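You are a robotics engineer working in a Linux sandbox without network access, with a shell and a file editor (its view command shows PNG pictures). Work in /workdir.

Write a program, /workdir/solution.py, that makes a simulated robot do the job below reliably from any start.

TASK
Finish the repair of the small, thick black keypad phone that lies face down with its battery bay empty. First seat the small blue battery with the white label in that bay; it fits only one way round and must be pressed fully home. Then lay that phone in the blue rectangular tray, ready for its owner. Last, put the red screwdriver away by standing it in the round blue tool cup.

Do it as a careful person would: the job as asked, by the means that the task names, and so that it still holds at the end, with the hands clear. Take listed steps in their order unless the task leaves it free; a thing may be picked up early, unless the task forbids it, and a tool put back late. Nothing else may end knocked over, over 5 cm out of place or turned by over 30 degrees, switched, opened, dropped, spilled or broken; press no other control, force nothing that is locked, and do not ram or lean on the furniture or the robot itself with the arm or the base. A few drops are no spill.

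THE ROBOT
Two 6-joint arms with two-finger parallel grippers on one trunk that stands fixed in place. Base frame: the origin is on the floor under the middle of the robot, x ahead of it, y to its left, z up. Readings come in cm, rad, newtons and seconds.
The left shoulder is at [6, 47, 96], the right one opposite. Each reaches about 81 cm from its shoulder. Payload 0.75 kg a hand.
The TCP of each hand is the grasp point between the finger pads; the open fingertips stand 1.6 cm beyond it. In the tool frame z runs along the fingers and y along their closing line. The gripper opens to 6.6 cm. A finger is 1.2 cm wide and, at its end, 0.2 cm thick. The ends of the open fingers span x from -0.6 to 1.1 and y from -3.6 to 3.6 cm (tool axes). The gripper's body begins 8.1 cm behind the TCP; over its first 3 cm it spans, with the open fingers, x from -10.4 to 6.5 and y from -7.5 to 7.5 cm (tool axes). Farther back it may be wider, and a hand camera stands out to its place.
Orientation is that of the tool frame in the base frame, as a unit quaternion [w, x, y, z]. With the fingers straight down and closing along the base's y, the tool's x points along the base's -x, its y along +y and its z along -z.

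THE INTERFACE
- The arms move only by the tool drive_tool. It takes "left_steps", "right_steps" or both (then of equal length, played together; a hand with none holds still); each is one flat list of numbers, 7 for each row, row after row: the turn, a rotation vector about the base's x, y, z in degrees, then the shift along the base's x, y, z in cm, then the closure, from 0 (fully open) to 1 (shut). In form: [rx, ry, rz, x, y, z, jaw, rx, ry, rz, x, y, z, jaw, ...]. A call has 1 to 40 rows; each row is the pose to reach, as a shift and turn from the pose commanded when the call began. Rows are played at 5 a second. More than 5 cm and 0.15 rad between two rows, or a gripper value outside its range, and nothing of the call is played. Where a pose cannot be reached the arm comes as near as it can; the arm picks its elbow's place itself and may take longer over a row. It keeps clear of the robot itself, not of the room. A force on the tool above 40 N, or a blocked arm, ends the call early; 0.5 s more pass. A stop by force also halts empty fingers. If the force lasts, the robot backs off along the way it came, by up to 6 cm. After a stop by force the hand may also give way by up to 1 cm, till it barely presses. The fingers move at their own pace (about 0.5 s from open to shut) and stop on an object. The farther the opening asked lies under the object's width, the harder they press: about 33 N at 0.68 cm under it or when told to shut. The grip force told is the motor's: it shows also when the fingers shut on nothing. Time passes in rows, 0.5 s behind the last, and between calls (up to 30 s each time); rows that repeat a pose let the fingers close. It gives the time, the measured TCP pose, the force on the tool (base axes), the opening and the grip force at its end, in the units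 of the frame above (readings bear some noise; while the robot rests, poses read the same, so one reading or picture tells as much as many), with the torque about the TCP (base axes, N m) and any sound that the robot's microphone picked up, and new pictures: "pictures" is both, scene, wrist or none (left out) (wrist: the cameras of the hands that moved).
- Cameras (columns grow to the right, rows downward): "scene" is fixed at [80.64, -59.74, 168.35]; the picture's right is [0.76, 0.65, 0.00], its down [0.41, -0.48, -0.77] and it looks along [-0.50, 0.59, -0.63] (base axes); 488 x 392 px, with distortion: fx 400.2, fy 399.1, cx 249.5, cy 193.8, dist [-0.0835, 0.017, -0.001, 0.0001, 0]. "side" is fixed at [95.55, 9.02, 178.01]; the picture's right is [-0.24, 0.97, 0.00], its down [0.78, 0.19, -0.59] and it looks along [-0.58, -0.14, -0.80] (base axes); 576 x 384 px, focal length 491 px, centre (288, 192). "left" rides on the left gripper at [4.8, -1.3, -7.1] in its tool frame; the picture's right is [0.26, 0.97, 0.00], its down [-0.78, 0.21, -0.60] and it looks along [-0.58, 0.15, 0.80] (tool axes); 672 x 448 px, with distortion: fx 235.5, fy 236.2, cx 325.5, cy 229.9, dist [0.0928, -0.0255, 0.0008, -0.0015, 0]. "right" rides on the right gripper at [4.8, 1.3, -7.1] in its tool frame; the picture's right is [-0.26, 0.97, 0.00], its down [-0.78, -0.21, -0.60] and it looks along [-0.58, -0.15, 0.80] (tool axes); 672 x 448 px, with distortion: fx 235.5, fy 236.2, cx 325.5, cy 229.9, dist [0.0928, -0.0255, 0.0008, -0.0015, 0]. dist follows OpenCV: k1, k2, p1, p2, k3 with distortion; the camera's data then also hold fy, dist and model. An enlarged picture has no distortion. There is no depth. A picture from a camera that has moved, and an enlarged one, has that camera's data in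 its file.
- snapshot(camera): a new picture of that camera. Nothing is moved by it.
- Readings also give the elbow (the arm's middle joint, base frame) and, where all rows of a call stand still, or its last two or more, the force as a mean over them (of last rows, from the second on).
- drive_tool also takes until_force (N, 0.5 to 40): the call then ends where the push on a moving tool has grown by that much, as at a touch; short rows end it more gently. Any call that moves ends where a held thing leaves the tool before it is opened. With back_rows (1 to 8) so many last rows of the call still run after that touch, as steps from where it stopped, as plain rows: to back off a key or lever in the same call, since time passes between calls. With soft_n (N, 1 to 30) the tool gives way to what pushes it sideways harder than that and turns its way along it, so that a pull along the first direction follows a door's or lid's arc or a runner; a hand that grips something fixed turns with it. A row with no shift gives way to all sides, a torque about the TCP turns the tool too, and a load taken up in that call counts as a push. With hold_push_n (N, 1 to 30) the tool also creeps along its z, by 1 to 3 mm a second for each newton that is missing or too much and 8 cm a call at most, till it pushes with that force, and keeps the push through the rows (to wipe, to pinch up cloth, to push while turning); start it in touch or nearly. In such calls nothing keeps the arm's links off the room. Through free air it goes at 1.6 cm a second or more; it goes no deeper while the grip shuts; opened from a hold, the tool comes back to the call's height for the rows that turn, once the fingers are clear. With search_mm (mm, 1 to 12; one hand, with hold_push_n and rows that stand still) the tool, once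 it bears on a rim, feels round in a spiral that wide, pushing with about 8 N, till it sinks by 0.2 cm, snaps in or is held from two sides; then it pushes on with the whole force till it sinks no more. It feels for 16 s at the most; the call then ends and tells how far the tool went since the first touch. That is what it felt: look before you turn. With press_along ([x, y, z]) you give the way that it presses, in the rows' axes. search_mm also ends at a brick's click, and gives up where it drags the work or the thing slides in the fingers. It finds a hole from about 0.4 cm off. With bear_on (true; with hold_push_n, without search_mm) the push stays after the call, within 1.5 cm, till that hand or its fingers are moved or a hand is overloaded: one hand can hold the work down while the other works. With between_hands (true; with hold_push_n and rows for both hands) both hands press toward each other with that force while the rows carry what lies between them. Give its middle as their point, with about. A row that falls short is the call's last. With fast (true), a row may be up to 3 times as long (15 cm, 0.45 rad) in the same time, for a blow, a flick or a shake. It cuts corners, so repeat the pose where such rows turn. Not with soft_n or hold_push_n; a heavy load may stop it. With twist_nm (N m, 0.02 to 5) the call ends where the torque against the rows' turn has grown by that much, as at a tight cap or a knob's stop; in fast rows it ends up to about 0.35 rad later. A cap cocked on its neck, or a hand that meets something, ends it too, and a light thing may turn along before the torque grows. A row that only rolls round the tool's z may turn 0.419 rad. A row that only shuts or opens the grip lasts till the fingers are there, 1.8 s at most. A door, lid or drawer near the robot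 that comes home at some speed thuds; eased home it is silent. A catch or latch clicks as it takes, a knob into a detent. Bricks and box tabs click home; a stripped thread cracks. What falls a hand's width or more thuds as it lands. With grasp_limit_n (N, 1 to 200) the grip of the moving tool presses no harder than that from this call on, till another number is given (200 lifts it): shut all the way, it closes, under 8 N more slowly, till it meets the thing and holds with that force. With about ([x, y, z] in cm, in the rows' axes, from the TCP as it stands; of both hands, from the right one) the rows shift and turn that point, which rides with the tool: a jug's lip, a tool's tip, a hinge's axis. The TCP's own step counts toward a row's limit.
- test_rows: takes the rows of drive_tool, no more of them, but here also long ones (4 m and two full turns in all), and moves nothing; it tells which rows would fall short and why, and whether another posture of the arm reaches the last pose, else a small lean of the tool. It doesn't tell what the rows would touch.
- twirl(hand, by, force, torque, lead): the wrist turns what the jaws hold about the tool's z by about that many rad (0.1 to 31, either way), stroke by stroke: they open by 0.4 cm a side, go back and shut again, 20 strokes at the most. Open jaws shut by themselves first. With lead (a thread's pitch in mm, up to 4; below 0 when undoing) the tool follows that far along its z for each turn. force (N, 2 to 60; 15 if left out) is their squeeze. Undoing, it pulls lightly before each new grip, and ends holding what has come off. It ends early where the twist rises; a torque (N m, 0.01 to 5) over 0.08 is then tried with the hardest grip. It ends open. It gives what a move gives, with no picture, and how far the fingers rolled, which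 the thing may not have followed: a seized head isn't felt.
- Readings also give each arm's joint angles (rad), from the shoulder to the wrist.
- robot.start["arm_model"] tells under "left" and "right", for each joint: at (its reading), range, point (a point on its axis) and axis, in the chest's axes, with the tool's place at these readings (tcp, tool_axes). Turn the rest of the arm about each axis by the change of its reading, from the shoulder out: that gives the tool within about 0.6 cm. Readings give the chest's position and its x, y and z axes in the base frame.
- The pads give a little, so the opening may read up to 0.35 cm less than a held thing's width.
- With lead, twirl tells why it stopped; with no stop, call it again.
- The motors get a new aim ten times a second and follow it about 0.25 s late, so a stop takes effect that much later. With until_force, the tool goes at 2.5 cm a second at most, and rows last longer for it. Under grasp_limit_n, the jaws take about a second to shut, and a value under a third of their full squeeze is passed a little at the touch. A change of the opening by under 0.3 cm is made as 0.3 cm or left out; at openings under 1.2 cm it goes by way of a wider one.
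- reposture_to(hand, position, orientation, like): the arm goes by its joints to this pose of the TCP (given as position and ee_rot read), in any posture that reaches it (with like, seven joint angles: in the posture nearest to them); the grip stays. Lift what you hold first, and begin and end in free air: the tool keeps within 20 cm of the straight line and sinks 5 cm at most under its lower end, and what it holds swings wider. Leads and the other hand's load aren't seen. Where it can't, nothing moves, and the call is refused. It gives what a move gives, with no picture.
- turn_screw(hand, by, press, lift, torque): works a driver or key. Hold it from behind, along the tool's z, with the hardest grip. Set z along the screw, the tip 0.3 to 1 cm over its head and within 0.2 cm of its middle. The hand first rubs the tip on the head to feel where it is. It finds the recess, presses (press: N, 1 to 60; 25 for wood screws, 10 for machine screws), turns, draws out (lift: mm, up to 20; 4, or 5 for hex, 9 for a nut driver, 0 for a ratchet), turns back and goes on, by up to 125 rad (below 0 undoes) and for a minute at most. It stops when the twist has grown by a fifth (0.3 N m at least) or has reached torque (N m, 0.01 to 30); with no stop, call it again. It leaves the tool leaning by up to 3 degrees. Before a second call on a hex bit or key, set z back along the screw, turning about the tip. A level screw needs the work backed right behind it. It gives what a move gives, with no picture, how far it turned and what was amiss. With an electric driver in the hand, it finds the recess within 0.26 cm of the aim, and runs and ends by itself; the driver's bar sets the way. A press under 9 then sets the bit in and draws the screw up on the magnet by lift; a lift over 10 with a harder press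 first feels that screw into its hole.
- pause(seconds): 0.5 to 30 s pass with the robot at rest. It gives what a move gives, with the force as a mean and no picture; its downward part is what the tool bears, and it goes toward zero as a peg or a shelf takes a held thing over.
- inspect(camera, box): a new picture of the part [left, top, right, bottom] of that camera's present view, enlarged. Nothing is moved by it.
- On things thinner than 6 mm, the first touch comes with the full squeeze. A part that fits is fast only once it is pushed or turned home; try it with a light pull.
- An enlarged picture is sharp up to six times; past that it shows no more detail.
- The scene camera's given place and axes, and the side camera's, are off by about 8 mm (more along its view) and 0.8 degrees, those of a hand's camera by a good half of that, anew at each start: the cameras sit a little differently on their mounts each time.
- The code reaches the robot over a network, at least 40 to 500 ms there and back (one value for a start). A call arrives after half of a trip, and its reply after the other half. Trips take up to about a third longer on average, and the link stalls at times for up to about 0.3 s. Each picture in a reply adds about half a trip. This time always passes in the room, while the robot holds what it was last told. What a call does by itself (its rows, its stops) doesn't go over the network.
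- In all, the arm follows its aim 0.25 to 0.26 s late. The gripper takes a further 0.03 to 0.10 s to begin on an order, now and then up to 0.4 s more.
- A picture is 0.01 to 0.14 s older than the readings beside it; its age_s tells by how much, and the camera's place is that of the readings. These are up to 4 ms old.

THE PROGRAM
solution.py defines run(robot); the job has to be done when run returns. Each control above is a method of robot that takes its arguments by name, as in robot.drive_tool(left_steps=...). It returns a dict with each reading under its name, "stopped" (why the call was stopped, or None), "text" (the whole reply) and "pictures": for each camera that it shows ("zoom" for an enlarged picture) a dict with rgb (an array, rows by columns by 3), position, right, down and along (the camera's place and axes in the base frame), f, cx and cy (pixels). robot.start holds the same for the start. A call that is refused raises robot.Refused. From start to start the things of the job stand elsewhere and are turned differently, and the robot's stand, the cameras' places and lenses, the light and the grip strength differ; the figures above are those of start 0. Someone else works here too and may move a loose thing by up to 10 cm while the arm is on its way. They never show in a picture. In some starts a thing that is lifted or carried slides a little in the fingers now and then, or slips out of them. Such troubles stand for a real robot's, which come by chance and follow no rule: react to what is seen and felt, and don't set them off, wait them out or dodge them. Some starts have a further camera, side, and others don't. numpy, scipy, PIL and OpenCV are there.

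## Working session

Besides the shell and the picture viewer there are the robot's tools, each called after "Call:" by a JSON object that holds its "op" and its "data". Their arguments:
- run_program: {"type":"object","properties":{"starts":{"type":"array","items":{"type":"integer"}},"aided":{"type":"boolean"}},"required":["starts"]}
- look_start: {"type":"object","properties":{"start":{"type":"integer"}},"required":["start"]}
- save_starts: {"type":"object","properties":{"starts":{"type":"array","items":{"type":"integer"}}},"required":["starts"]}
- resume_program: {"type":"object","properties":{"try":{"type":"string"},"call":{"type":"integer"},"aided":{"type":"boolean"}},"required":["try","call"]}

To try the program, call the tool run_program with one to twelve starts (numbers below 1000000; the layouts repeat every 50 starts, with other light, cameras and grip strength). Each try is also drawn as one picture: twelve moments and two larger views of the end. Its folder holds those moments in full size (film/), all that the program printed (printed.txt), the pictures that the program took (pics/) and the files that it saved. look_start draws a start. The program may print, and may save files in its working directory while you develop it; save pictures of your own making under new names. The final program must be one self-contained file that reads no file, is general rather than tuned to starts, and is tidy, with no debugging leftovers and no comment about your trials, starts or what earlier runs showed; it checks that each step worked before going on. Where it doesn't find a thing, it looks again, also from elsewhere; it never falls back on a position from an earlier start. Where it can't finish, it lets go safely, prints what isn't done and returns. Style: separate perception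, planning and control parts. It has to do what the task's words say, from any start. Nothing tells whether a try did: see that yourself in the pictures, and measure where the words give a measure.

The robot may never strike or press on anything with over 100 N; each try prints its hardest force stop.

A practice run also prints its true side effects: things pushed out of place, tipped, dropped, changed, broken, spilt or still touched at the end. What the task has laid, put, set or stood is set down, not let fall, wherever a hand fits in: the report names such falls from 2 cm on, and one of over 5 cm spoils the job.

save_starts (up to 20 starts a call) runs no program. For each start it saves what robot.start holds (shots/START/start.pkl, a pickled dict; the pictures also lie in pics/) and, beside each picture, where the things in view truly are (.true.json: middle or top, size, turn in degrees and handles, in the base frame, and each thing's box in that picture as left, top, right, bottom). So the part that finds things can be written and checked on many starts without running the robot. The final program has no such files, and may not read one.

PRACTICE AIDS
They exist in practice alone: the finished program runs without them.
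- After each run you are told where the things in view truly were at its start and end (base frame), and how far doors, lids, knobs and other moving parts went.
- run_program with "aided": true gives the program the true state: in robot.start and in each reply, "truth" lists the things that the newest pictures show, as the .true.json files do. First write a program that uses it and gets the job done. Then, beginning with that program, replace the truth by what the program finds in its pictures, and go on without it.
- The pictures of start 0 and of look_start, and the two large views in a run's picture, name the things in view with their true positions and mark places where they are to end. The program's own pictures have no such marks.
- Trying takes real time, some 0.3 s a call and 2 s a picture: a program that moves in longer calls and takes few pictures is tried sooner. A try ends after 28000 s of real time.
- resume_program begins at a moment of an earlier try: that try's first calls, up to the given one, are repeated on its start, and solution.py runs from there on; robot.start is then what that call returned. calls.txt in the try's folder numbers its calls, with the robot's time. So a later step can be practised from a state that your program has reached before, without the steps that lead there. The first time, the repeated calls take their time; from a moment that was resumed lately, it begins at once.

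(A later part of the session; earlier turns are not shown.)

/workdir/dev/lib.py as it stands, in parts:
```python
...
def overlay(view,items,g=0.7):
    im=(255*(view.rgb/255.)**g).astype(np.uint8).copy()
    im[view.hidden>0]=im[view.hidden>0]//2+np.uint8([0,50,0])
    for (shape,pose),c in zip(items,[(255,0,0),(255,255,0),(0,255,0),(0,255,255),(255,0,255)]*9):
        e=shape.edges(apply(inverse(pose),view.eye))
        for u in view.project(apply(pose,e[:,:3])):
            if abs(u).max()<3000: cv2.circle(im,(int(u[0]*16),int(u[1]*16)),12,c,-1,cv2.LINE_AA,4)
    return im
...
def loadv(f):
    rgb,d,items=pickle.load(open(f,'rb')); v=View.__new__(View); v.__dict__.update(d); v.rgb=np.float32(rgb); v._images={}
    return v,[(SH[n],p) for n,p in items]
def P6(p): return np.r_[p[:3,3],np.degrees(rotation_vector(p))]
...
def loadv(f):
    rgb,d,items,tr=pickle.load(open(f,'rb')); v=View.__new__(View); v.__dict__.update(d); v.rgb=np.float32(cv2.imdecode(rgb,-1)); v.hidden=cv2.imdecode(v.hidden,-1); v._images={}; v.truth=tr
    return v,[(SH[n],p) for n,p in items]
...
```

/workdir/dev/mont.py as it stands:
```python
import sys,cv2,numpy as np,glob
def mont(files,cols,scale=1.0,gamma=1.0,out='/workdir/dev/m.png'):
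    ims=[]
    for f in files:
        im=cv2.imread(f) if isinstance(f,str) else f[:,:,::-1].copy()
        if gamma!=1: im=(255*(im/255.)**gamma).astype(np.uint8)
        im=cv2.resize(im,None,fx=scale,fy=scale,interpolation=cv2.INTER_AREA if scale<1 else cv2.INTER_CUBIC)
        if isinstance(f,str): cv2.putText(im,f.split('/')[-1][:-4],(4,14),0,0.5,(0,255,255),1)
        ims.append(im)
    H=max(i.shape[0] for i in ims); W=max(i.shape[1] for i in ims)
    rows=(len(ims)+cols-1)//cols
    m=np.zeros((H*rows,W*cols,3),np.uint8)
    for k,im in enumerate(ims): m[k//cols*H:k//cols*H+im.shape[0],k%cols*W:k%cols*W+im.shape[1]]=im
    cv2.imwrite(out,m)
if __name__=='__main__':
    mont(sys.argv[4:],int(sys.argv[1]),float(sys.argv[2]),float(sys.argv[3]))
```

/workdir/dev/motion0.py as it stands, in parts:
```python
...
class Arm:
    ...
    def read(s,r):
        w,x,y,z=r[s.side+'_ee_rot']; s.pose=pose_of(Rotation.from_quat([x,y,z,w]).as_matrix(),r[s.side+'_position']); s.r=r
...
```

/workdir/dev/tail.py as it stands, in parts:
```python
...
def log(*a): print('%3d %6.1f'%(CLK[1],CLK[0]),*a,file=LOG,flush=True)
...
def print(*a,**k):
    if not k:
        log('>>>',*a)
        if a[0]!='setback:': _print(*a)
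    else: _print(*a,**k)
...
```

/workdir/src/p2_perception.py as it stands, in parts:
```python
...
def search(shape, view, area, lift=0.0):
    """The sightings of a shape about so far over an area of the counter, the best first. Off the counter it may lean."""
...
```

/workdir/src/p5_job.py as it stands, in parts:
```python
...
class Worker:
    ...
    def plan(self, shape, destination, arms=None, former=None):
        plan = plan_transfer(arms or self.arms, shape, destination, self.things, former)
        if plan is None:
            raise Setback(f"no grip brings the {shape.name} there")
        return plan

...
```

```bash
cd /workdir; grep -n -B25 -A25 "grip missed" runs/051_start514/log.txt | cut -c1-200 | head -120
```

```text
91- 67  128.7   lean right [ 0.68  0.36 -4.45] dz 0.06
92- 69  128.7 v024_Cup doubt 2.0 sup 1.00 seen 1.00 delta [ 0.01 -0.1   0.17  0.6   0.11 -0.  ] 
93- 69  128.7   watch []
94- 71  128.7 v025_Tray doubt 2.0 sup 0.91 seen 0.66 delta [ 0.03  0.09 -0.07  0.06 -0.13 -0.02] 
95- 71  128.7   watch []
96- 71  128.7 PLAN battery right cost 5.2 y 2.4 tilt -6 roll -11 cam -1 goal tilt 13
97- 72  134.5   viewpoint ['phone', 'battery'] [0.  0.  0.9]
98- 73  136.7   travel right [ 35.   -10.86  94.01] err [-0.04  0.12 -0.14] 0.4 q [0.82 0.69 1.1  0.18 1.49 2.1 ]
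99- 74  136.7 v026_PhoneB doubt 0.8 sup 0.97 seen 0.35 delta [ 0.04 -0.01  0.   -0.    0.47  0.29] 
100- 74  136.7   lean right [ 0.66  0.82 -4.45] dz 0.05
101- 75  136.7 v027_Batter doubt 0.8 sup 1.00 seen 1.00 delta [ 0.    0.04  0.03  0.09 -0.25 -0.11] 
102- 75  136.7   lean right [ 0.66  0.82 -4.45] dz 0.05
103- 77  140.4     slide [-0.01  0.07 -0.28] 0.5
104- 78  141.9     slide [-0.01 -0.14 -0.44] 0.7
105- 79  143.5     slide [ 0.12  0.13 -0.1 ] 0.2
106- 79  143.5   settle [ 0.12  0.13 -0.1 ] 0.2 h 1.79
107- 80  145.2     slide [-0.15 -0.22 -0.31] 0.6
108- 81  146.9     slide [ 0.07  0.05 -0.04] 0.4
109- 82  148.5     slide [-0.08 -0.08  0.04] 0.4
110- 83  150.0     slide [-0.02  0.05  0.06] 0.4
111- 83  150.0   settle [-0.02  0.05  0.06] 0.4 h 1.05
112- 84  150.0 v028_Batter doubt 0.3 sup 1.00 seen 1.00 delta [-0.02  0.01  0.01  0.09 -0.    0.03] 
113- 84  150.0   lean right [ 0.66  0.82 -4.45] dz 0.05
114- 84  150.0   settle [-0.04  0.06  0.05] 0.4 h 1.05
115- 85  152.0   GRIP 0.0
116: 85  152.0 >>> setback: the grip missed the battery
117- 86  154.2     slide [ 0.03  0.09 -0.26] 0.2
118- 89  156.2 v029_Batter doubt 2.0 sup 1.00 seen 1.00 delta [ 0.01  0.01 -0.01  0.43 -0.07  0.02] 
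119- 89  156.2   lean right [ 0.66  0.82 -4.45] dz 0.05
120- 90  158.5   viewpoint ['phone', 'battery'] [1.68 0.   1.5 ]
121- 91  161.2   travel right [33.23 -8.74 95.95] err [ 0.11  0.04 -0.04] 0.5 q [ 0.96  0.61  1.13 -0.02  1.4   2.13]
122- 92  161.2 v030_PhoneB doubt 2.0527399985191814 sup 0.92 seen 0.46 delta [ 0.68  0.09 -0.04  0.23 -1.2  -4.3 ] 
123- 92  161.2   lean right [ 0.89 -0.38 -4.44] dz 0.08
124- 93  161.2 v031_Batter doubt 2.0 sup 1.00 seen 1.00 delta [-0.79  0.3   0.09  0.73  0.94  4.31] 
125- 93  161.2   lean right [ 0.89 -0.38 -4.44] dz 0.08
126- 93  161.2 PLAN battery right cost 3.3 y 0.0 tilt 0 roll -11 cam +1 goal tilt 11
127- 94  165.7   viewpoint ['phone', 'battery'] [0.  0.  3.4]
128- 95  171.6   travel right [31.14 -7.99 96.59] err [ 0.03 -0.05  0.13] 3.9 q [ 1.06  0.53  1.24 -0.14  1.3  -0.88]
129- 96  171.6 v032_PhoneB doubt 2.379751352665659 sup 0.95 seen 0.52 delta [-0.05 -0.18  0.17  0.24  1.46 -0.11] 
130- 96  171.6   lean right [ 1.19  1.07 -4.45] dz -0.04
131- 97  171.6 v033_Batter doubt 2.044862480108752 sup 1.00 seen 1.00 delta [-0.1  -0.08 -0.07 -0.48 -0.1   0.25] 
132- 97  171.6   lean right [ 1.19  1.07 -4.45] dz -0.04
133- 99  171.6 v034_Cup doubt 2.0 sup 0.99 seen 1.00 delta [ 0.01 -0.08  0.14  0.59  0.1  -0.  ] 
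134- 99  171.6   watch []
135-101  171.6 v035_Tray doubt 2.0 sup 0.89 seen 1.00 delta [ 0.04  0.1  -0.08  0.1  -0.15 -0.01] 
136-101  171.6   watch []
137-101  171.6 PLAN battery right cost 3.4 y 0.0 tilt 0 roll -11 cam +1 goal tilt 11
138-102  177.5   viewpoint ['phone', 'battery'] [0.  0.  0.9]
139-103  179.7   travel right [31.12 -7.67 94.02] err [ 0.    0.   -0.15] 0.3 q [ 1.07  0.52  1.37 -0.17  1.12 -0.84]
140-104  179.7 v036_PhoneB doubt 0.8 sup 1.00 seen 0.42 delta [ 0.02 -0.    0.02  0.15  0.45 -0.2 ] 
141-104  179.7   lean right [ 1.35  1.51 -4.46] dz -0.05
142-105  179.7 v037_Batter doubt 0.8 sup 1.00 seen 1.00 delta [-0.01  0.02  0.04 -0.05 -0.38  0.29] 
143-105  179.7   lean right [ 1.35  1.51 -4.46] dz -0.05
144-106  181.8   settle [ 0.02 -0.04 -0.21] 0.3 h 1.73
145-107  183.6     slide [-0.03  0.01  0.31] 0.3
146-108  185.4     slide [-0.06 -0.01  0.01] 0.4
147-108  185.4   settle [-0.06 -0.01  0.01] 0.4 h 1.06
148-109  185.4 v038_Batter doubt 0.3 sup 1.00 seen 1.00 delta [-0.01  0.01 -0.   -0.03 -0.08  0.04] 
149-109  185.4   lean right [ 1.35  1.51 -4.46] dz -0.05
150-109  185.4   settle [-0.07 -0.01  0.01] 0.4 h 1.06
151-110  187.6   GRIP 0.0
152:110  187.6 >>> setback: the grip missed the battery
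153-112  197.1   travel right [ 25.   -40.89 113.  ] err [0.41 0.18 0.03] 1.6 q [ 0.36 -0.28  1.6  -0.05  1.83  0.27]
154-114  197.1 v039_Batter doubt 2.0 sup 0.91 seen 1.00 delta [-0.2   0.46  0.57  0.62  0.82 -0.47] 
155-115  199.4   viewpoint ['phone', 'battery'] [0.  0.  1.5]
156-116  207.1   travel right [33.11 -7.74 95.57] err [-0.14 -0.13  0.1 ] 0.7 q [ 0.98  0.64  1.1  -0.04  1.42  2.28]
157-117  207.1 v040_PhoneB doubt 2.047639944566789 sup 0.80 seen 0.61 delta [-0.22  0.16 -0.11 -0.36 -1.37 -0.3 ] 
158-117  207.1   lean right [ 0.93  0.16 -4.45] dz 0.05
159-118  207.1 v041_Batter doubt 2.0 sup 1.00 seen 1.00 delta [ 0.04  0.36  0.51 -0.31  0.39 -0.02] 
160-118  207.1   lean right [ 0.93  0.16 -4.45] dz 0.05
161-118  207.1 PLAN battery right cost 4.4 y 0.0 tilt 6 roll 0 cam +1 goal tilt 6
162-119  212.2   viewpoint ['phone', 'battery'] [0.  0.  3.4]
163-120  218.3   travel right [33.34 -7.63 96.8 ] err [ 0.08 -0.05  0.35] 2.6 q [ 0.94  0.63  1.06  0.06  1.45 -0.92]
164-121  218.3 v042_PhoneB doubt 2.354065929238844 sup 0.98 seen 0.54 delta [-0.13 -0.24 -0.06 -0.81  0.75 -0.1 ] 
165-121  218.3   lean right [ 0.16  0.94 -4.45] dz 0.12
166-122  218.3 v043_Batter doubt 2.1164779965716543 sup 1.00 seen 1.00 delta [-0.03 -0.1  -0.03  0.24  0.4   0.05] 
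167-122  218.3   lean right [ 0.16  0.94 -4.45] dz 0.12
168-124  218.3 v044_Cup doubt 2.0 sup 1.00 seen 1.00 delta [ 0.01 -0.09  0.15  0.5   0.13 -0.  ] 
169-124  218.3   watch []
170-126  218.3 v045_Tray doubt 2.0 sup 0.91 seen 0.71 delta [ 0.06  0.15 -0.11  0.14 -0.14  0.03] 
171-126  218.3   watch []
172-126  218.3 PLAN battery right cost 4.9 y 0.0 tilt 6 roll 0 cam +1 goal tilt 6
173-127  224.3   viewpoint ['phone', 'battery'] [0.  0.  0.9]
174-128  226.5   travel right [33.38 -7.38 94.27] err [-0.01 -0.06 -0.77] 1.0 q [ 0.94  0.63  1.19  0.06  1.27 -0.92]
175-129  226.5 v046_PhoneB doubt 0.8 sup 0.98 seen 0.52 delta [ 0.06 -0.02  0.01  0.04  0.37  0.12] 
176-129  226.5   lean right [ 0.21  1.31 -4.45] dz 0.12
177-130  226.5 v047_Batter doubt 0.8 sup 1.00 seen 1.00 delta [-0.   -0.    0.04 -0.07 -0.35  0.03] 
```

```bash
cd /workdir/dev; cat lib.py | head -70; sed -n 70,92p ../runs/051_start514/log.txt | cut -c1-200;  sed -n 178,215p ../runs/051_start514/log.txt | cut -c1-200
```

```text
import glob
for f in sorted(glob.glob('/workdir/src/p*.py')): exec(compile(open(f).read(),f,'exec'))
import pickle, json, os, sys, time
from mont import mont
np.set_printoptions(suppress=True,precision=2,linewidth=170)
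def overlay(view,items,g=0.7):
    im=(255*(view.rgb/255.)**g).astype(np.uint8).copy()
    im[view.hidden>0]=im[view.hidden>0]//2+np.uint8([0,50,0])
    for (shape,pose),c in zip(items,[(255,0,0),(255,255,0),(0,255,0),(0,255,255),(255,0,255)]*9):
        e=shape.edges(apply(inverse(pose),view.eye))
        for u in view.project(apply(pose,e[:,:3])):
            if abs(u).max()<3000: cv2.circle(im,(int(u[0]*16),int(u[1]*16)),12,c,-1,cv2.LINE_AA,4)
    return im
NAMES={'battery':'blue battery','phone':'keypad phone','tray':'blue parts tray','cup':'blue tool cup','screwdriver':'red screwdriver'}
def true_pose(t,shape):
    t=t.get(NAMES[shape.name])
    return None if t is None else flat_pose(*t['centre'][:2],np.radians(t['yaw']))@shift(z=shape.rest_height)
SH={s.name:s for s in (BATTERY,PHONE,LOADED_PHONE,TRAY,CUP,SCREWDRIVER)}
def loadv(f):
    rgb,d,items=pickle.load(open(f,'rb')); v=View.__new__(View); v.__dict__.update(d); v.rgb=np.float32(rgb); v._images={}
    return v,[(SH[n],p) for n,p in items]
def P6(p): return np.r_[p[:3,3],np.degrees(rotation_vector(p))]
SH={type(s).__name__:s for s in (BATTERY,BATTERY_BACK,PHONE,PHONE_BACK,LOADED_PHONE,TRAY,CUP,SCREWDRIVER)}
def loadv(f):
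    rgb,d,items,tr=pickle.load(open(f,'rb')); v=View.__new__(View); v.__dict__.update(d); v.rgb=np.float32(cv2.imdecode(rgb,-1)); v.hidden=cv2.imdecode(v.hidden,-1); v._images={}; v.truth=tr
    return v,[(SH[n],p) for n,p in items]
def detail(v,sh,pose,width=None,g=0.7):
    im=(255*(v.rgb/255.)**g).astype(np.uint8).copy(); im[v.hidden>0]=im[v.hidden>0]//2+np.uint8([0,50,0])
    m=measure_edges(sh,v,pose,width or sh.search_widths[-1])
    if m is None: return im
    pts,nor,tg,found,rad=m[:5]; px=v.project(apply(pose,pts)); miss=np.sum((px-tg)*nor,1)/rad
    for u,f,mm in zip(px,found,miss):
        c=(0,255,0) if f and abs(mm)<0.45 else (255,160,0) if f else (255,0,0)
        cv2.circle(im,(int(u[0]*16),int(u[1]*16)),24,c,-1,cv2.LINE_AA,4)
    return im
 52   95.1   settle [-0.01 -0.03  0.01] 0.2 h 0.11
 53   97.0   GRIP 3.78
 54   98.9     slide [-0.09 -0.07 -0.63] 0.8
 55   98.9 v018_held sup 1.00 seen 0.67 delta [ 0.    0.03  0.02  0.03 -0.21 -0.21]
 55   98.9   viewpoint ['phone'] [-1.68 -1.68  2.2 ]
 56  106.8 STOPPED stopped in row 31 (right hand): the held thing left the tool; the commanded pose is now the measured one
 56  106.8 >>> setback: the battery slipped out of the fingers
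 59  108.4 v019_Batter doubt 2.0 sup 1.00 seen 1.00 delta [-0.    0.    0.    0.32 -0.14 -0.04] 
 59  108.4   lean right [ 0.61  0.33 -4.45] dz 0.06
 60  110.8   viewpoint ['phone', 'battery'] [0.  0.  1.5]
 61  112.7   travel right [34.16 -7.32 96.08] err [ 0.    0.07 -0.5 ] 0.8 q [ 0.96  0.68  1.03 -0.    1.44 -0.89]
 62  112.7 v020_PhoneB_FAIL doubt 2.1373834352697987
 63  112.7 v021_Batter doubt 2.0 sup 1.00 seen 1.00 delta [ 0.03 -0.01 -0.03 -0.03  0.04 -0.1 ] 
 63  112.7   lean right [ 0.61  0.33 -4.45] dz 0.06
 63  112.7 detour [ 44.08 -14.63  90.     0.     0.   165.  ] 5.60854470206348
 63  112.7 PLAN battery right cost 4.9 y 2.4 tilt -6 roll -11 cam -1 goal tilt 13
 64  122.8   viewpoint ['phone', 'battery'] [0.  0.  3.4]
 65  128.7   travel right [ 35.08 -10.61  96.61] err [-0.08 -0.09  1.27] 2.3 q [0.83 0.69 0.96 0.16 1.64 2.13]
 66  128.7 v022_PhoneB doubt 2.314438521598355 sup 1.00 seen 0.49 delta [ 0.01  0.15  0.    0.07  0.02 -0.18] 
 66  128.7   lean right [ 0.68  0.36 -4.45] dz 0.06
 67  128.7 v023_Batter doubt 2.123786310776345 sup 1.00 seen 1.00 delta [ 0.11  0.08 -0.06 -0.58 -1.12 -0.  ] 
 67  128.7   lean right [ 0.68  0.36 -4.45] dz 0.06
 69  128.7 v024_Cup doubt 2.0 sup 1.00 seen 1.00 delta [ 0.01 -0.1   0.17  0.6   0.11 -0.  ] 
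130  226.5   lean right [ 0.21  1.31 -4.45] dz 0.12
132  230.4     slide [-0.03  0.04 -0.14] 0.3
132  230.4   settle [-0.03  0.04 -0.14] 0.3 h 2.48
133  232.2     slide [0.01 0.06 0.13] 0.4
134  233.7     slide [ 0.02 -0.08  0.12] 0.3
135  235.2     slide [-0.04  0.03  0.1 ] 0.2
136  236.8     slide [-0.01  0.04  0.09] 0.3
136  236.8   settle [-0.01  0.04  0.09] 0.3 h 1.81
137  236.8 v048_Batter doubt 0.3 sup 1.00 seen 1.00 delta [-0.01 -0.01  0.    0.04  0.02  0.02] 
137  236.8   lean right [ 0.21  1.31 -4.45] dz 0.12
137  236.8   settle [-0.02  0.03  0.08] 0.3 h 1.81
138  238.6   GRIP 3.78
139  240.9 STOPPED stopped in row 6 (right hand): the held thing left the tool; the commanded pose is now the measured one
139  240.9 >>> setback: the battery slipped out of the fingers
142  242.5 v049_Batter doubt 2.0 sup 1.00 seen 1.00 delta [-0.14  0.63  2.15  0.13  0.35  0.02] 
142  242.5   lean right [ 0.21  1.31 -4.45] dz 0.12
143  245.1   viewpoint ['phone', 'battery'] [0.  0.  1.5]
144  247.2   travel right [32.88 -7.25 96.09] err [ 0.05 -0.12 -0.23] 0.4 q [ 0.98  0.64  1.09 -0.02  1.4  -0.81]
145  247.2 v050_PhoneB doubt 2.191714938714235 sup 0.90 seen 0.60 delta [-0.02  0.01  0.02  0.14  0.1   0.02] 
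145  247.2   lean right [ 0.35  1.4  -4.45] dz 0.10
146  247.2 v051_Batter doubt 2.0 sup 1.00 seen 1.00 delta [ 0.02 -0.01 -0.02 -0.17 -0.33  0.02] 
146  247.2   lean right [ 0.35  1.4  -4.45] dz 0.10
146  247.2 detour [ 42.08 -14.63  90.     0.     0.   165.  ] 5.181254566143426
146  247.2 PLAN battery right cost 4.5 y 0.0 tilt 6 roll 0 cam +1 goal tilt 6
147  256.8   viewpoint ['phone', 'battery'] [0.  0.  3.4]
148  258.9   travel right [32.89 -7.38 96.79] err [-0.04  0.14 -0.33] 0.4 q [ 0.95  0.59  1.15  0.06  1.33 -0.84]
149  258.9 v052_PhoneB doubt 2.2346252088637213 sup 0.93 seen 0.56 delta [-0.03  0.01 -0.02  0.04  0.3  -0.04] 
149  258.9   lean right [ 0.41  1.7  -4.45] dz 0.12
150  258.9 v053_Batter doubt 2.0 sup 1.00 seen 1.00 delta [-0.01 -0.01  0.   -0.05  0.02 -0.  ] 
150  258.9   lean right [ 0.41  1.7  -4.45] dz 0.12
152  258.9 v054_Cup doubt 2.0 sup 1.00 seen 1.00 delta [ 0.01 -0.09  0.16  0.67  0.12 -0.  ] 
152  258.9   watch []
154  258.9 v055_Tray doubt 2.0 sup 0.91 seen 0.81 delta [ 0.05  0.12 -0.1   0.1  -0.13  0.02] 
154  258.9   watch []
154  258.9 PLAN battery right cost 4.5 y 0.0 tilt 6 roll 0 cam +1 goal tilt 6
155  265.0   viewpoint ['phone', 'battery'] [0.  0.  0.9]
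156  266.9   travel right [32.89 -7.38 94.3 ] err [ 0.01 -0.15  0.38] 0.3 q [ 0.96  0.59  1.21  0.04  1.26 -0.85]
157  266.9 v056_PhoneB doubt 0.8070445783202612 sup 1.00 seen 0.53 delta [-0.02  0.01  0.01 -0.01  0.15  0.04] 
```

```bash
cd /workdir/dev; cat mont.py; python3 - <<'E'
from lib import *
ims=[]
for n in ('v020_PhoneB_FAIL','v022_PhoneB','v023_Batter','v028_Batter','v030_PhoneB','v038_Batter'):
    v,it=loadv('../runs/051_start514/'+n+'.pkl'); ims.append(overlay(v,it[:1])); print(n,P6(it[0][1]))
mont(ims,3)
E
```

```text
import sys,cv2,numpy as np,glob
def mont(files,cols,scale=1.0,gamma=1.0,out='/workdir/dev/m.png'):
    ims=[]
    for f in files:
        im=cv2.imread(f) if isinstance(f,str) else f[:,:,::-1].copy()
        if gamma!=1: im=(255*(im/255.)**gamma).astype(np.uint8)
        im=cv2.resize(im,None,fx=scale,fy=scale,interpolation=cv2.INTER_AREA if scale<1 else cv2.INTER_CUBIC)
        if isinstance(f,str): cv2.putText(im,f.split('/')[-1][:-4],(4,14),0,0.5,(0,255,255),1)
        ims.append(im)
    H=max(i.shape[0] for i in ims); W=max(i.shape[1] for i in ims)
    rows=(len(ims)+cols-1)//cols
    m=np.zeros((H*rows,W*cols,3),np.uint8)
    for k,im in enumerate(ims): m[k//cols*H:k//cols*H+im.shape[0],k%cols*W:k%cols*W+im.shape[1]]=im
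    cv2.imwrite(out,m)
if __name__=='__main__':
    mont(sys.argv[4:],int(sys.argv[1]),float(sys.argv[2]),float(sys.argv[3]))
v020_PhoneB_FAIL [ 33.96  -6.74  90.     0.     0.   180.  ]
v022_PhoneB [ 33.95  -6.89  90.    -0.03   0.11 179.82]
v023_Batter [  34.1    -7.98   91.32   -0.26    0.09 -168.75]
v028_Batter [  34.06   -8.02   91.35   -0.6    -0.21 -168.53]
v030_PhoneB [ 33.2   -6.97  89.96   1.84   0.36 175.8 ]
v038_Batter [  31.54   -7.99   91.37   -0.24   -0.35 -161.49]
```

View /workdir/dev/m.png

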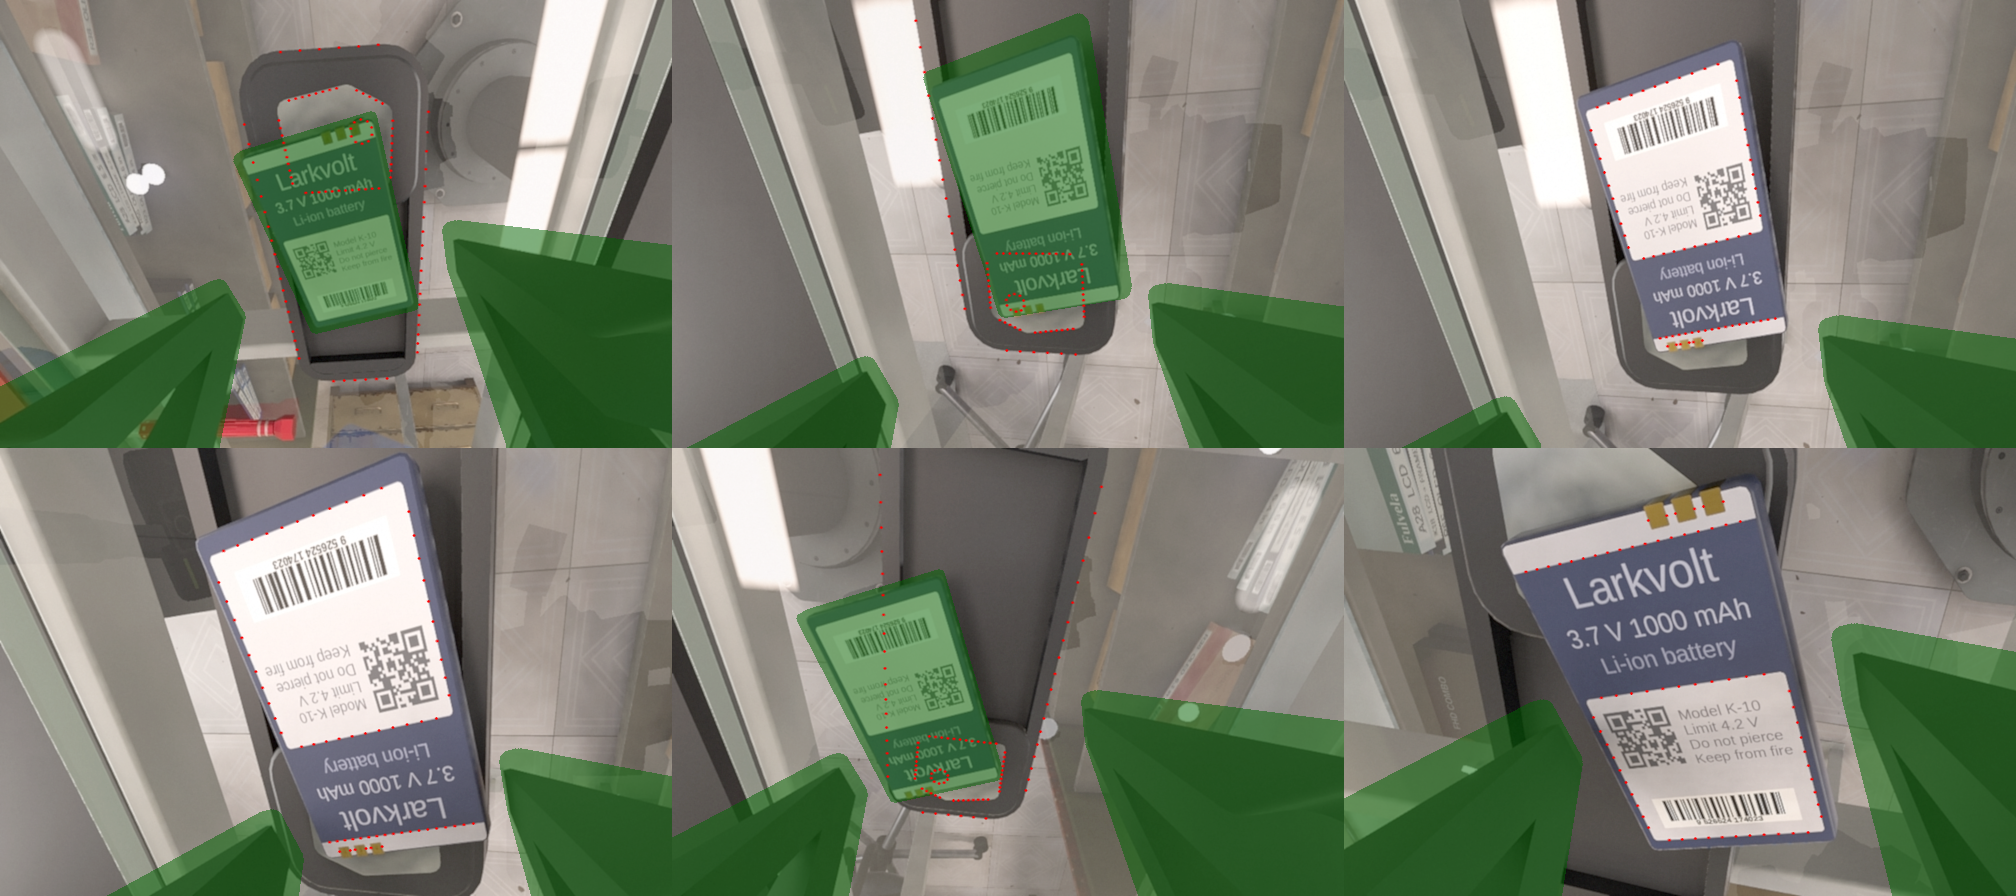

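```bash
cd /workdir; sed -n 1,330p src/p2_perception.py
```

```text
# ---------------------------------------------------------------- perception: pictures

class View:
    """A picture with its camera. `hidden` marks the pixels that something near covers."""

    def __init__(self, picture, correction=np.eye(4)):
        self.rgb = np.asarray(picture["rgb"], np.float32)
        self.size = np.array(self.rgb.shape[1::-1])
        self.focal = np.array([picture["f"], picture.get("fy", picture["f"])])
        self.centre = np.array([picture["cx"], picture["cy"]]) - 0.5
        self.distortion = np.array(picture.get("dist", np.zeros(5)), float)
        axes = np.column_stack([picture["right"], picture["down"], picture["along"]])
        self.pose = correction @ pose_of(Rotation.from_matrix(axes).as_matrix(), picture["position"])
        self.hidden = np.zeros(self.rgb.shape[:2], np.uint8)
        self._images = {}

    @property
    def eye(self):
        return self.pose[:3, 3]

    def project(self, points):
        local = apply(inverse(self.pose), points)
        plane = np.clip(local[..., :2] / np.maximum(local[..., 2:], 1e-3), -20, 20)
        x, y = plane[..., 0], plane[..., 1]
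        k1, k2, p1, p2, k3 = self.distortion
        square = np.minimum(x * x + y * y, 3.0)
        gain = 1 + square * (k1 + square * (k2 + square * k3))
        bent = np.stack([x * gain + 2 * p1 * x * y + p2 * (square + 2 * x * x),
                         y * gain + 2 * p2 * x * y + p1 * (square + 2 * y * y)], -1)
        return bent * self.focal + self.centre

    def shows(self, pixels, border=3):
        inside = np.all((pixels >= border) & (pixels <= self.size - 1 - border), axis=-1)
        index = np.clip(np.round(pixels), 0, self.size - 1).astype(int)
        return inside & (self.hidden[index[..., 1], index[..., 0]] == 0)

    def hide(self, points, margin=0.15):
        """Mark what lies behind the convex hull of these points as hidden."""
        points = points[apply(inverse(self.pose), points)[:, 2] > 0.5]
        if len(points) > 2:
            hull = cv2.convexHull(np.round(self.project(points)).astype(np.int32))
            cv2.fillPoly(self.hidden, [hull], 1)
            cv2.polylines(self.hidden, [hull], True, 1, int(2 * margin * self.scale(points)) + 1)

    def scale(self, points):
        """Pixels to the cm at these points."""
        return self.focal[0] / max(np.median(apply(inverse(self.pose), points)[..., 2]), 2.0)

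    def image(self, channel, blur):
        """The picture's brightness, redness or blueness, blurred by so many pixels."""
        blur = round(2 * blur) / 2
        if (channel, blur) not in self._images:
            weights = {"light": (0.4, 0.45, 0.15), "red": (1, -1.7, 0.7), "blue": (-1, 0, 1)}[channel]
            plain = self.rgb @ np.float32(weights)
            self._images[channel, blur] = cv2.GaussianBlur(plain, (0, 0), blur) if blur else plain
        return self._images[channel, blur]

    def sample(self, channel, pixels, blur):
        pixels = pixels.astype(np.float32)
        return cv2.remap(self.image(channel, blur), pixels[..., 0], pixels[..., 1], cv2.INTER_LINEAR,
                         borderMode=cv2.BORDER_REPLICATE)

    def tint(self, channel, pixels, blur):
        """A colour channel against the brightness. A colour cast adds about the same to it everywhere."""
        return self.sample(channel, pixels, blur) / (self.sample("light", pixels, blur) + 15)

    def level(self, channel, pixels, blur):
        """A channel on a scale that depends little on the exposure."""
        if channel == "light":
            return np.log(np.maximum(self.sample("light", pixels, blur), 0) + 15)
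        return np.clip(self.tint(channel, pixels, blur), 0, 1)


# ---------------------------------------------------------------- perception: shapes

def line(a, b, polarity, spacing=0.3):
    """Edge samples, a row each: point, direction, polarity (1: higher on the left, 0: either)."""
    a, b = np.array(a, float), np.array(b, float)
    count = max(1, int(round(np.linalg.norm(b - a) / spacing)))
    points = a + np.outer((np.arange(count) + 0.5) / count, b - a)
    return np.column_stack([points, np.tile(unit(b - a), (count, 1)), np.full(count, polarity)])


def chain(corners, polarity, spacing=0.3):
    return np.vstack([line(a, b, polarity, spacing) for a, b in zip(corners, np.roll(corners, -1, 0))])


def ring(x, y, z, radius, count):
    angles = np.arange(count) * 2 * np.pi / count
    return np.column_stack([x + radius * np.cos(angles), y + radius * np.sin(angles), np.full(count, z)])


def box(xs, ys, zs):
    return np.array(list(itertools.product(xs, ys, zs)), float)


def silhouette(corners, eye, spacing):
    """The outline of a convex body that stands out from its background."""
    along = unit(corners.mean(0) - eye)
    right = unit(np.cross(along, (0.3, 0.9, 0.31)))
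    rays = corners - eye
    flat = np.column_stack([rays @ right, rays @ np.cross(right, along)]) / np.maximum(rays @ along, 0.1)[:, None]
    return chain(corners[cv2.convexHull(np.float32(flat * 1000), returnPoints=False)[:, 0]], 1, spacing)


def within(x, y, half_width, low, high, radius=0.0):
    """Which points lie in a rectangle with rounded corners."""
    dx = np.maximum(np.abs(x) - half_width + radius, 0)
    dy = np.maximum(np.abs(y - (low + high) / 2) - (high - low) / 2 + radius, 0)
    return np.hypot(dx, dy) <= radius


class Shape:
    """What a thing looks like. Its origin is under its middle, z is up and y runs along it.

    `paint` gives the look from above for the coarse search (NaN: unknown), in the planes `layers`;
    `edges` gives the edges seen from a point, for the fine fit.
    """
    channel = "light"
    rest_height = 0.0
    may_lean = True
    rounding = 0.0
    wall = np.inf
    yaws = np.radians(np.arange(0, 360, 8))
    grain = 0.2
    contrast = 0.15
    proposals = 5
    least_match = 0.45
    least_support = 0.6
    least_seen = 0.2
    search_widths = (0.5, 0.3, 0.2, 0.12, 0.06, 0.04)

    def coloured_right(self, view, pose):
        return True


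class Battery(Shape):
    """The contacts are at +y, beside the blue part of the label."""
    name = "battery"
    corners = box((-1.95, 1.95), (-3.2, 3.2), (0, 0.5))
    layers = (0.5,)
    top = 0.5
    least_support = 0.75

    def paint(self, x, y):
        white = within(x, y, 1.78, -2.93, 0.5) | (y > 2.76)
        print_ = within(x + 0.97, y, 0.6, -1.0, 0.2) | within(x, y, 1.2, -2.4, -1.85)
        return np.where(within(x, y, 1.95, -3.2, 3.2), white - 0.45 * print_, np.nan)

    def edges(self, eye):
        z = self.top
        edges = [line((-1.6, -2.93, z), (1.6, -2.93, z), 1), line((1.78, -2.7, z), (1.78, 0.3, z), 1),
                 line((1.6, 0.505, z), (-1.6, 0.505, z), 1), line((-1.78, 0.3, z), (-1.78, -2.7, z), 1),
                 line((-1.8, 2.757, z), (1.8, 2.757, z), 1, 0.2)]
        for x in (0.6, 1.004, 1.408):
            edges += [line((x - 0.138, 2.95, z), (x - 0.138, 3.13, z), 1), line((x + 0.138, 2.95, z), (x + 0.138, 3.13, z), -1)]
        return np.vstack(edges)

    def coloured_right(self, view, pose):
        def blueness(ys):
            pixels = view.project(apply(pose, box(np.linspace(-1.7, 1.7, 8), ys, [self.top])))
            seen = view.shows(pixels, 0)
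            return np.median(view.tint("blue", pixels[None], 0.5)[0][seen]) if seen.any() else np.nan
        return not blueness((0.7, 1.5, 2.1)) - blueness((-1.3, -1.5, -2.7)) < 0.1


class BatteryBack(Shape):
    """The battery lying on its label; its ends look alike."""
    name, corners, layers = Battery.name, Battery.corners, Battery.layers
    channel = "blue"
    yaws = np.radians(np.arange(0, 180, 8))
    contrast = 0.04
    least_match, least_support = 0.3, 0.8

    def paint(self, x, y):
        return np.where(within(x, y, 3.0, -4.2, 4.2), within(x, y, 1.95, -3.2, 3.2), np.nan)

    def edges(self, eye):
        return silhouette(self.corners, eye, 0.3)

    def coloured_right(self, view, pose):
        return filled(self, view, pose, box((-1.4, 0, 1.4), (-2.6, -1.3, 0, 1.3, 2.6), self.layers), 0.05)


class Phone(Shape):
    """The camera hump with its silver plate is at +y; the bay's pins stand against the hump."""
    name = "phone"
    corners = box((-2.6, 2.6), (-6.1, 6.1), (0, 1.42))
    layers = (1.5,)
    rim, floor, hump = 1.41, 0.91, 1.56
    bay_half_width, bay_foot = 2.15, -4.94
    seat = shift(0, -1.48, 0.87)
    plate = np.array([(-1.5, 2.59), (1.5, 2.59), (1.6, 4.7), (0.4, 5.3), (-1.6, 5.0)])
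    lens = (0.7, 4.19)
    rounding = 1.0
    contrast = 0.1
    proposals = 20
    least_support = 0.7

    def paint(self, x, y):
        following = np.roll(self.plate, -1, 0)
        on_plate = np.all([(b[0] - a[0]) * (y - a[1]) >= (b[1] - a[1]) * (x - a[0]) for a, b in zip(self.plate, following)], 0)
        bright = on_plate & (np.hypot(x - self.lens[0], y - self.lens[1]) > 0.32)
        bay = within(x, y, self.bay_half_width, self.bay_foot, 1.9)
        return np.where(within(x, y, 2.55, -6.05, 6.05, 1.0) & ~bay, bright, np.nan)

    def body_edges(self, eye):
        z = self.hump
        edges = [line((-1.25, 2.59, z), (1.25, 2.59, z), 1, 0.2), line((1.51, 2.8, z), (1.595, 4.5, z), 1, 0.2),
                 line((1.4, 4.8, z), (0.55, 5.22, z), 1, 0.2), line((0.2, 5.27, z), (-1.3, 5.04, z), 1, 0.2),
                 line((-1.58, 4.7, z), (-1.5, 2.8, z), 1, 0.2), chain(ring(*self.lens, z + 0.035, 0.325, 10), -1)]
        for side in (-1, 1):
            if side * eye[0] < 2.6:
                edges.append(line((side * 2.6, -4.8, self.rim), (side * 2.6, 4.8, self.rim), 0, 0.5))
            if side * eye[1] < 6.1:
                y, top = (6.0, z) if side * (6.1 - eye[1]) > 0.67 * eye[2] > 0 else (side * 6.1, self.rim)
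                edges.append(line((-1.5, y, top), (1.5, y, top), 0, 0.5))
        return edges

    def edges(self, eye):
        edges = self.body_edges(eye)
        for side in (-1, 1):
            x = side * self.bay_half_width
            if self.bay_half_width - side * eye[0] > 0.15 * eye[2]:
                edges += [line((x, -4.6, self.rim), (x, 1.5, self.rim), -side, 0.5), line((x, -4.6, self.floor), (x, 1.2, self.floor), side, 0.7)]
        if eye[1] - self.bay_foot > 0.15 * eye[2]:
            edges += [line((-1.8, self.bay_foot, self.rim), (1.8, self.bay_foot, self.rim), -1, 0.5),
                      line((-1.6, self.bay_foot, self.floor), (1.6, self.bay_foot, self.floor), 1, 0.7)]
        return np.vstack(edges)

    def coloured_right(self, view, pose):
        pixels = view.project(apply(pose, box((-1.2, 0.0, 1.2), (2.2, 3.2, 5.0), [self.hump])))[None]
        return np.median(view.level("red", pixels, 0.5) + view.level("blue", pixels, 0.5)) < 0.35


class PhoneBack(Phone):
    """The phone without its bay, for when something may lie on that."""

    def paint(self, x, y):
        return np.where(y > 0, super().paint(x, y), np.nan)

    def edges(self, eye):
        return np.vstack(self.body_edges(eye))


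class LoadedPhone(Phone):
    """The phone with the battery in its bay. The battery has play along the bay, so only its lengthwise edges count."""
    name = "phone with its battery"

    def note_battery(self, offset):
        """Note the battery's pose against its seat: it may come home a little turned."""
        self.seat = Phone.seat @ turn("z", yaw_of(offset))

    def edges(self, eye):
        battery = BATTERY.edges(eye)
        battery[:, :3] = apply(self.seat, battery[:, :3])
        return np.vstack(self.body_edges(eye) + [battery[(battery[:, 4] != 0) & (battery[:, 1] < 0)]])


class Tray(Shape):
    name = "tray"
    corners = np.vstack([ring(*centre, 0.5, 12) for centre in box((-4.5, 4.5), (-6.5, 6.5), (0, 3.5))])
    rounding = 0.5
    layers = (0.0, 3.5)
    channel = "blue"
    yaws = np.radians(np.arange(0, 180, 10))
    grain = 0.5
    search_widths = (1.5, 1.0, 0.5, 0.3, 0.15, 0.1)
    floor = wall = 0.25
    may_lean = False
    least_match, least_support = 0.4, 0.65

    def paint(self, x, y):
        return np.where(within(x, y, 7.5, -9.5, 9.5) & ~within(x, y, 3.0, -5.5, 5.5), within(x, y, 5.0, -7.0, 7.0), np.nan)

    def edges(self, eye):
        return silhouette(self.corners, eye, 0.6)

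    def coloured_right(self, view, pose):
        return filled(self, view, pose, chain(box((-4.5, 4.5), (-6.5, 6.5), [3.2])[[0, 1, 3, 2]], 0, 1.5)[:, :3], 0.4)


class Cup(Shape):
    name = "cup"
    radius = rounding = 3.81
    height, floor, wall = 8.5, 0.8, 0.4
    corners = np.vstack([ring(0, 0, 0, 3.61, 40), ring(0, 0, height, radius, 40)])
    layers = (0.0, 4.25, 8.5)
    channel = "blue"
    yaws = (0.0,)
    grain = 0.4
    contrast = 0.06
    may_lean = False
    least_match, least_support, least_seen = 0.35, 0.7, 0.58
    search_widths = (1.5, 1.0, 0.5, 0.3, 0.2, 0.15)

    def paint(self, x, y):
        return np.where(np.hypot(x, y) < 6.0, np.hypot(x, y) < self.radius, np.nan)

    def edges(self, eye):
        return silhouette(self.corners, eye, 0.6)

    def coloured_right(self, view, pose):
        return filled(self, view, pose, np.vstack([ring(0, 0, z, 2.6, 8) for z in (1, 4, 7.5)]), 0.2)


class Screwdriver(Shape):
    """The origin is on its axis. From the tip at +y: steel, a red hexagon with silver rings, a knurl, a wider cap."""
    name = "screwdriver"
    tip = 5.15
    corners = box((-0.6, 0.6), (-6.35, tip), (-0.5, 0.6))
    rest_height = 0.5
    layers = (0.0,)
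    channel = "red"
    yaws = np.radians(np.arange(0, 360, 6))
    rings = -1.78 + 0.7 * np.arange(5)
    cap = np.vstack([ring(0, 0, y, r, 12)[:, [0, 2, 1]] for y, r in ((-5.15, 0.35), (-5.7, 0.63), (-6.35, 0.63))])
    least_support = 0.67
    search_widths = (0.6, 0.4, 0.25, 0.15, 0.12)

    def paint(self, x, y):
        red = within(x, y, 0.5, -5.2, 2.1) | within(x, y, 0.7, -6.35, -5.4)
        return np.where(within(x, y, 1.8, -7.6, 4.5), red, np.nan)

    def edges(self, eye):
        up = unit(eye * (1, 0, 1))
        right = np.cross((0, 1, 0), up)

        def side(y0, y1, offset, spacing):
            return line(offset * right + (0, y0, 0), offset * right + (0, y1, 0), np.sign(offset), spacing)
```

```bash
cd /workdir; python3 - <<'E'
import glob,re
for f in sorted(glob.glob('runs/0[2345]*/log.txt')):
    L=open(f).read().split('\n'); plan=None
    for i,l in enumerate(L):
        if 'PLAN' in l: plan=l
        if 'GRIP' in l and plan and re.search(r'roll -?1[01]',plan): print(f[5:18],plan[11:],l[11:], [x[11:70] for x in L[i+1:i+5] if '>>>' in x or 'held' in x][:1])
E
```

```text
020_start42/l PLAN screwdriver right cost 4.2 y -3.8 tilt -23 roll 11 cam +1 goal tilt 59   GRIP 0.67 ['v049_held sup 0.73 seen 1.00 delta [-0.2  -0.04 -0.01  0.07']
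021_start104/ PLAN screwdriver left cost 6.5 y -3.8 tilt 6 roll -11 cam +1 goal tilt 82   GRIP 0.68 ['v069_held sup 0.78 seen 0.78 delta [ 0.03 -0.02 -0.01  0.01']
027_start104/ PLAN screwdriver left cost 3.0 y -3.8 tilt 18 roll -11 cam +1 goal tilt 21   GRIP 0.68 ['v048_held sup 0.71 seen 0.84 delta [ 0.01 -0.02  0.03  0.6 ']
027_start109/ PLAN screwdriver left cost 3.6 y -3.8 tilt 12 roll 11 cam +1 goal tilt 17   GRIP 0.7 ['STOPPED stopped in row 6 (left hand): the held thing left t']
027_start109/ PLAN screwdriver left cost 3.3 y -3.8 tilt 12 roll 11 cam +1 goal tilt 17   GRIP 0.7 ['v051_held sup 0.79 seen 0.86 delta [ 0.12 -0.05 -0.19 -1.07']
027_start121/ PLAN screwdriver left cost 4.6 y -4.4 tilt -18 roll -11 cam +1 goal tilt 80   GRIP 0.67 ['v051_held sup 0.86 seen 0.86 delta [ 0.08  0.05  0.04  0.93']
027_start140/ PLAN screwdriver left cost 5.9 y -4.4 tilt 0 roll 11 cam +1 goal tilt 98   GRIP 0.68 ['v051_held sup 0.81 seen 0.75 delta [-0.04  0.06  0.02  0.09']
028_start101/ PLAN screwdriver right cost 5.3 y -4.4 tilt -6 roll 11 cam +1 goal tilt 92   GRIP 0.68 ['v019_held sup 0.83 seen 0.78 delta [-0.08  0.05  0.06  0.36']
028_start104/ PLAN screwdriver left cost 3.0 y -3.8 tilt 23 roll -11 cam +1 goal tilt 26   GRIP 0.68 ['v010_held sup 0.74 seen 0.85 delta [-0.01  0.06  0.02  0.63']
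028_start121/ PLAN screwdriver left cost 4.5 y -4.4 tilt -18 roll -11 cam +1 goal tilt 80   GRIP 0.67 ['v011_held sup 0.82 seen 0.85 delta [ 0.15  0.04  0.15  1.67']
028_start136/ PLAN screwdriver left cost 5.0 y -4.4 tilt -6 roll 11 cam +1 goal tilt 92   GRIP 0.68 ['v012_held sup 0.77 seen 0.75 delta [ 0.1  -0.01  0.06  0.01']
029_start101/ PLAN screwdriver right cost 4.8 y -4.4 tilt -6 roll 11 cam +1 goal tilt 76   GRIP 0.68 ['v014_held sup 0.85 seen 0.79 delta [-0.02  0.04  0.21  1.68']
029_start107/ PLAN screwdriver left cost 6.0 y -2.8 tilt -12 roll -11 cam +1 goal tilt 70   GRIP 0.66 ['v016_held sup 0.85 seen 1.00 delta [-0.1   0.03  0.01  0.04']
030_start154/ PLAN screwdriver left cost 3.0 y -3.8 tilt 18 roll -11 cam +1 goal tilt 21   GRIP 0.68 ['v049_held sup 0.80 seen 1.00 delta [-0.04 -0.06 -0.17 -0.77']
030_start159/ PLAN screwdriver left cost 3.6 y -3.8 tilt 12 roll 11 cam +1 goal tilt 17   GRIP 0.69 ['v050_held sup 0.77 seen 0.91 delta [-0.07 -0.06 -0.08 -1.36']
031_start171/ PLAN screwdriver left cost 4.5 y -4.4 tilt -18 roll -11 cam +1 goal tilt 80   GRIP 0.67 ['v051_held sup 0.87 seen 0.85 delta [-0.05  0.01  0.13  1.34']
032_start180/ PLAN screwdriver left cost 4.2 y -3.8 tilt -12 roll -11 cam +1 goal tilt 70   GRIP 0.7 ['v052_held sup 0.85 seen 0.86 delta [ 0.02  0.    0.1   1.59']
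033_start190/ PLAN screwdriver left cost 5.8 y -4.4 tilt 0 roll 11 cam +1 goal tilt 98   GRIP 0.68 ['v050_held sup 0.73 seen 0.79 delta [-0.02  0.    0.02  1.69']
034_start199/ PLAN battery left cost 7.0 y 0.0 tilt -6 roll -11 cam -1 goal tilt 13   GRIP 0.0 ['>>> setback: the grip missed the battery']
037_start1009 PLAN screwdriver left cost 3.8 y -3.8 tilt 12 roll 11 cam +1 goal tilt 17   GRIP 0.68 ['v047_held sup 0.79 seen 0.84 delta [-0.04 -0.02 -0.18 -1.3 ']
037_start1010 PLAN screwdriver left cost 4.7 y -4.4 tilt -29 roll -11 cam +1 goal tilt 68   GRIP 0.67 ['v055_held sup 0.85 seen 0.89 delta [ 0.11 -0.04  0.07  1.65']
038_start1009 PLAN screwdriver left cost 3.7 y -3.8 tilt 12 roll 11 cam +1 goal tilt 17   GRIP 0.68 ['v013_held sup 0.82 seen 0.83 delta [ 0.07  0.02 -0.16 -1.12']
038_start304/ PLAN screwdriver left cost 2.9 y -3.8 tilt 23 roll -11 cam +1 goal tilt 26   GRIP 0.67 ['v012_held sup 0.81 seen 1.00 delta [-0.05  0.01 -0.07 -0.22']
039_start1009 PLAN screwdriver left cost 3.5 y -3.8 tilt 12 roll 11 cam +1 goal tilt 17   GRIP 0.68 ['v012_held sup 0.81 seen 0.83 delta [ 0.13 -0.03 -0.13 -1.16']
039_start340/ PLAN screwdriver left cost 5.7 y -4.4 tilt 0 roll 11 cam +1 goal tilt 98   GRIP 0.68 ['STOPPED stopped in row 6 (left hand): the held thing left t']
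039_start340/ PLAN screwdriver left cost 3.0 y -3.8 tilt 18 roll 11 cam +1 goal tilt 21   GRIP 0.68 ['v018_held sup 0.80 seen 0.89 delta [-0.17 -0.12 -0.24 -1.69']
040_start1009 PLAN screwdriver left cost 4.0 y -3.8 tilt 12 roll 11 cam +1 goal tilt 17   GRIP 0.68 ['v013_held sup 0.79 seen 0.83 delta [-0.04  0.02 -0.13 -0.93']
040_start321/ PLAN screwdriver left cost 4.5 y -4.4 tilt -18 roll -11 cam +1 goal tilt 80   GRIP 0.68 ['v012_held sup 0.84 seen 0.76 delta [ 0.04 -0.06  0.21  2.57']
040_start340/ PLAN screwdriver left cost 5.7 y -4.4 tilt 0 roll 11 cam +1 goal tilt 98   GRIP 0.68 ['v012_held sup 0.85 seen 0.77 delta [-0.09  0.02 -0.03 -0.34']
040_start340/ PLAN screwdriver left cost 3.8 y -3.8 tilt 29 roll 11 cam +1 goal tilt 32   GRIP 0.65 ['v022_held sup 0.68 seen 0.98 delta [-0.14 -0.04 -0.13 -0.59']
041_start359/ PLAN screwdriver left cost 3.3 y -3.8 tilt 12 roll 11 cam +1 goal tilt 17   GRIP 0.68 ['v047_held sup 0.80 seen 0.90 delta [ 0.06 -0.13 -0.14 -1.55']
041_start388/ PLAN screwdriver left cost 4.9 y -4.4 tilt 0 roll 11 cam +1 goal tilt 82   GRIP 0.67 ['v041_held sup 0.82 seen 0.77 delta [-0.05  0.05 -0.03 -0.43']
042_start407/ PLAN screwdriver left cost 4.2 y -3.8 tilt -18 roll -11 cam +1 goal tilt 64   GRIP 0.68 ['v067_held sup 0.80 seen 0.89 delta [ 0.16 -0.06  0.2   2.32']
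049_start444/ PLAN battery right cost 4.9 y 0.0 tilt 0 roll 11 cam +1 goal tilt 11   GRIP 0.0 ['>>> setback: the grip missed the battery']
050_start504/ PLAN screwdriver left cost 3.0 y -3.8 tilt 18 roll -11 cam +1 goal tilt 21   GRIP 0.69 ['v051_held sup 0.77 seen 0.84 delta [ 0.08  0.01  0.01  0.39']
050_start509/ PLAN screwdriver left cost 3.9 y -3.8 tilt 12 roll 11 cam +1 goal tilt 17   GRIP 0.66 ['v050_held sup 0.83 seen 0.88 delta [ 0.11 -0.08 -0.29 -2.13']
051_start514/ PLAN battery right cost 5.2 y 2.4 tilt -6 roll -11 cam -1 goal tilt 13   GRIP 0.0 ['>>> setback: the grip missed the battery']
051_start514/ PLAN battery right cost 3.4 y 0.0 tilt 0 roll -11 cam +1 goal tilt 11   GRIP 0.0 ['>>> setback: the grip missed the battery']
051_start521/ PLAN screwdriver left cost 4.5 y -4.4 tilt -18 roll -11 cam +1 goal tilt 80   GRIP 0.66 ['v053_held sup 0.77 seen 1.00 delta [-0.02  0.01  0.04 -0.01']
```

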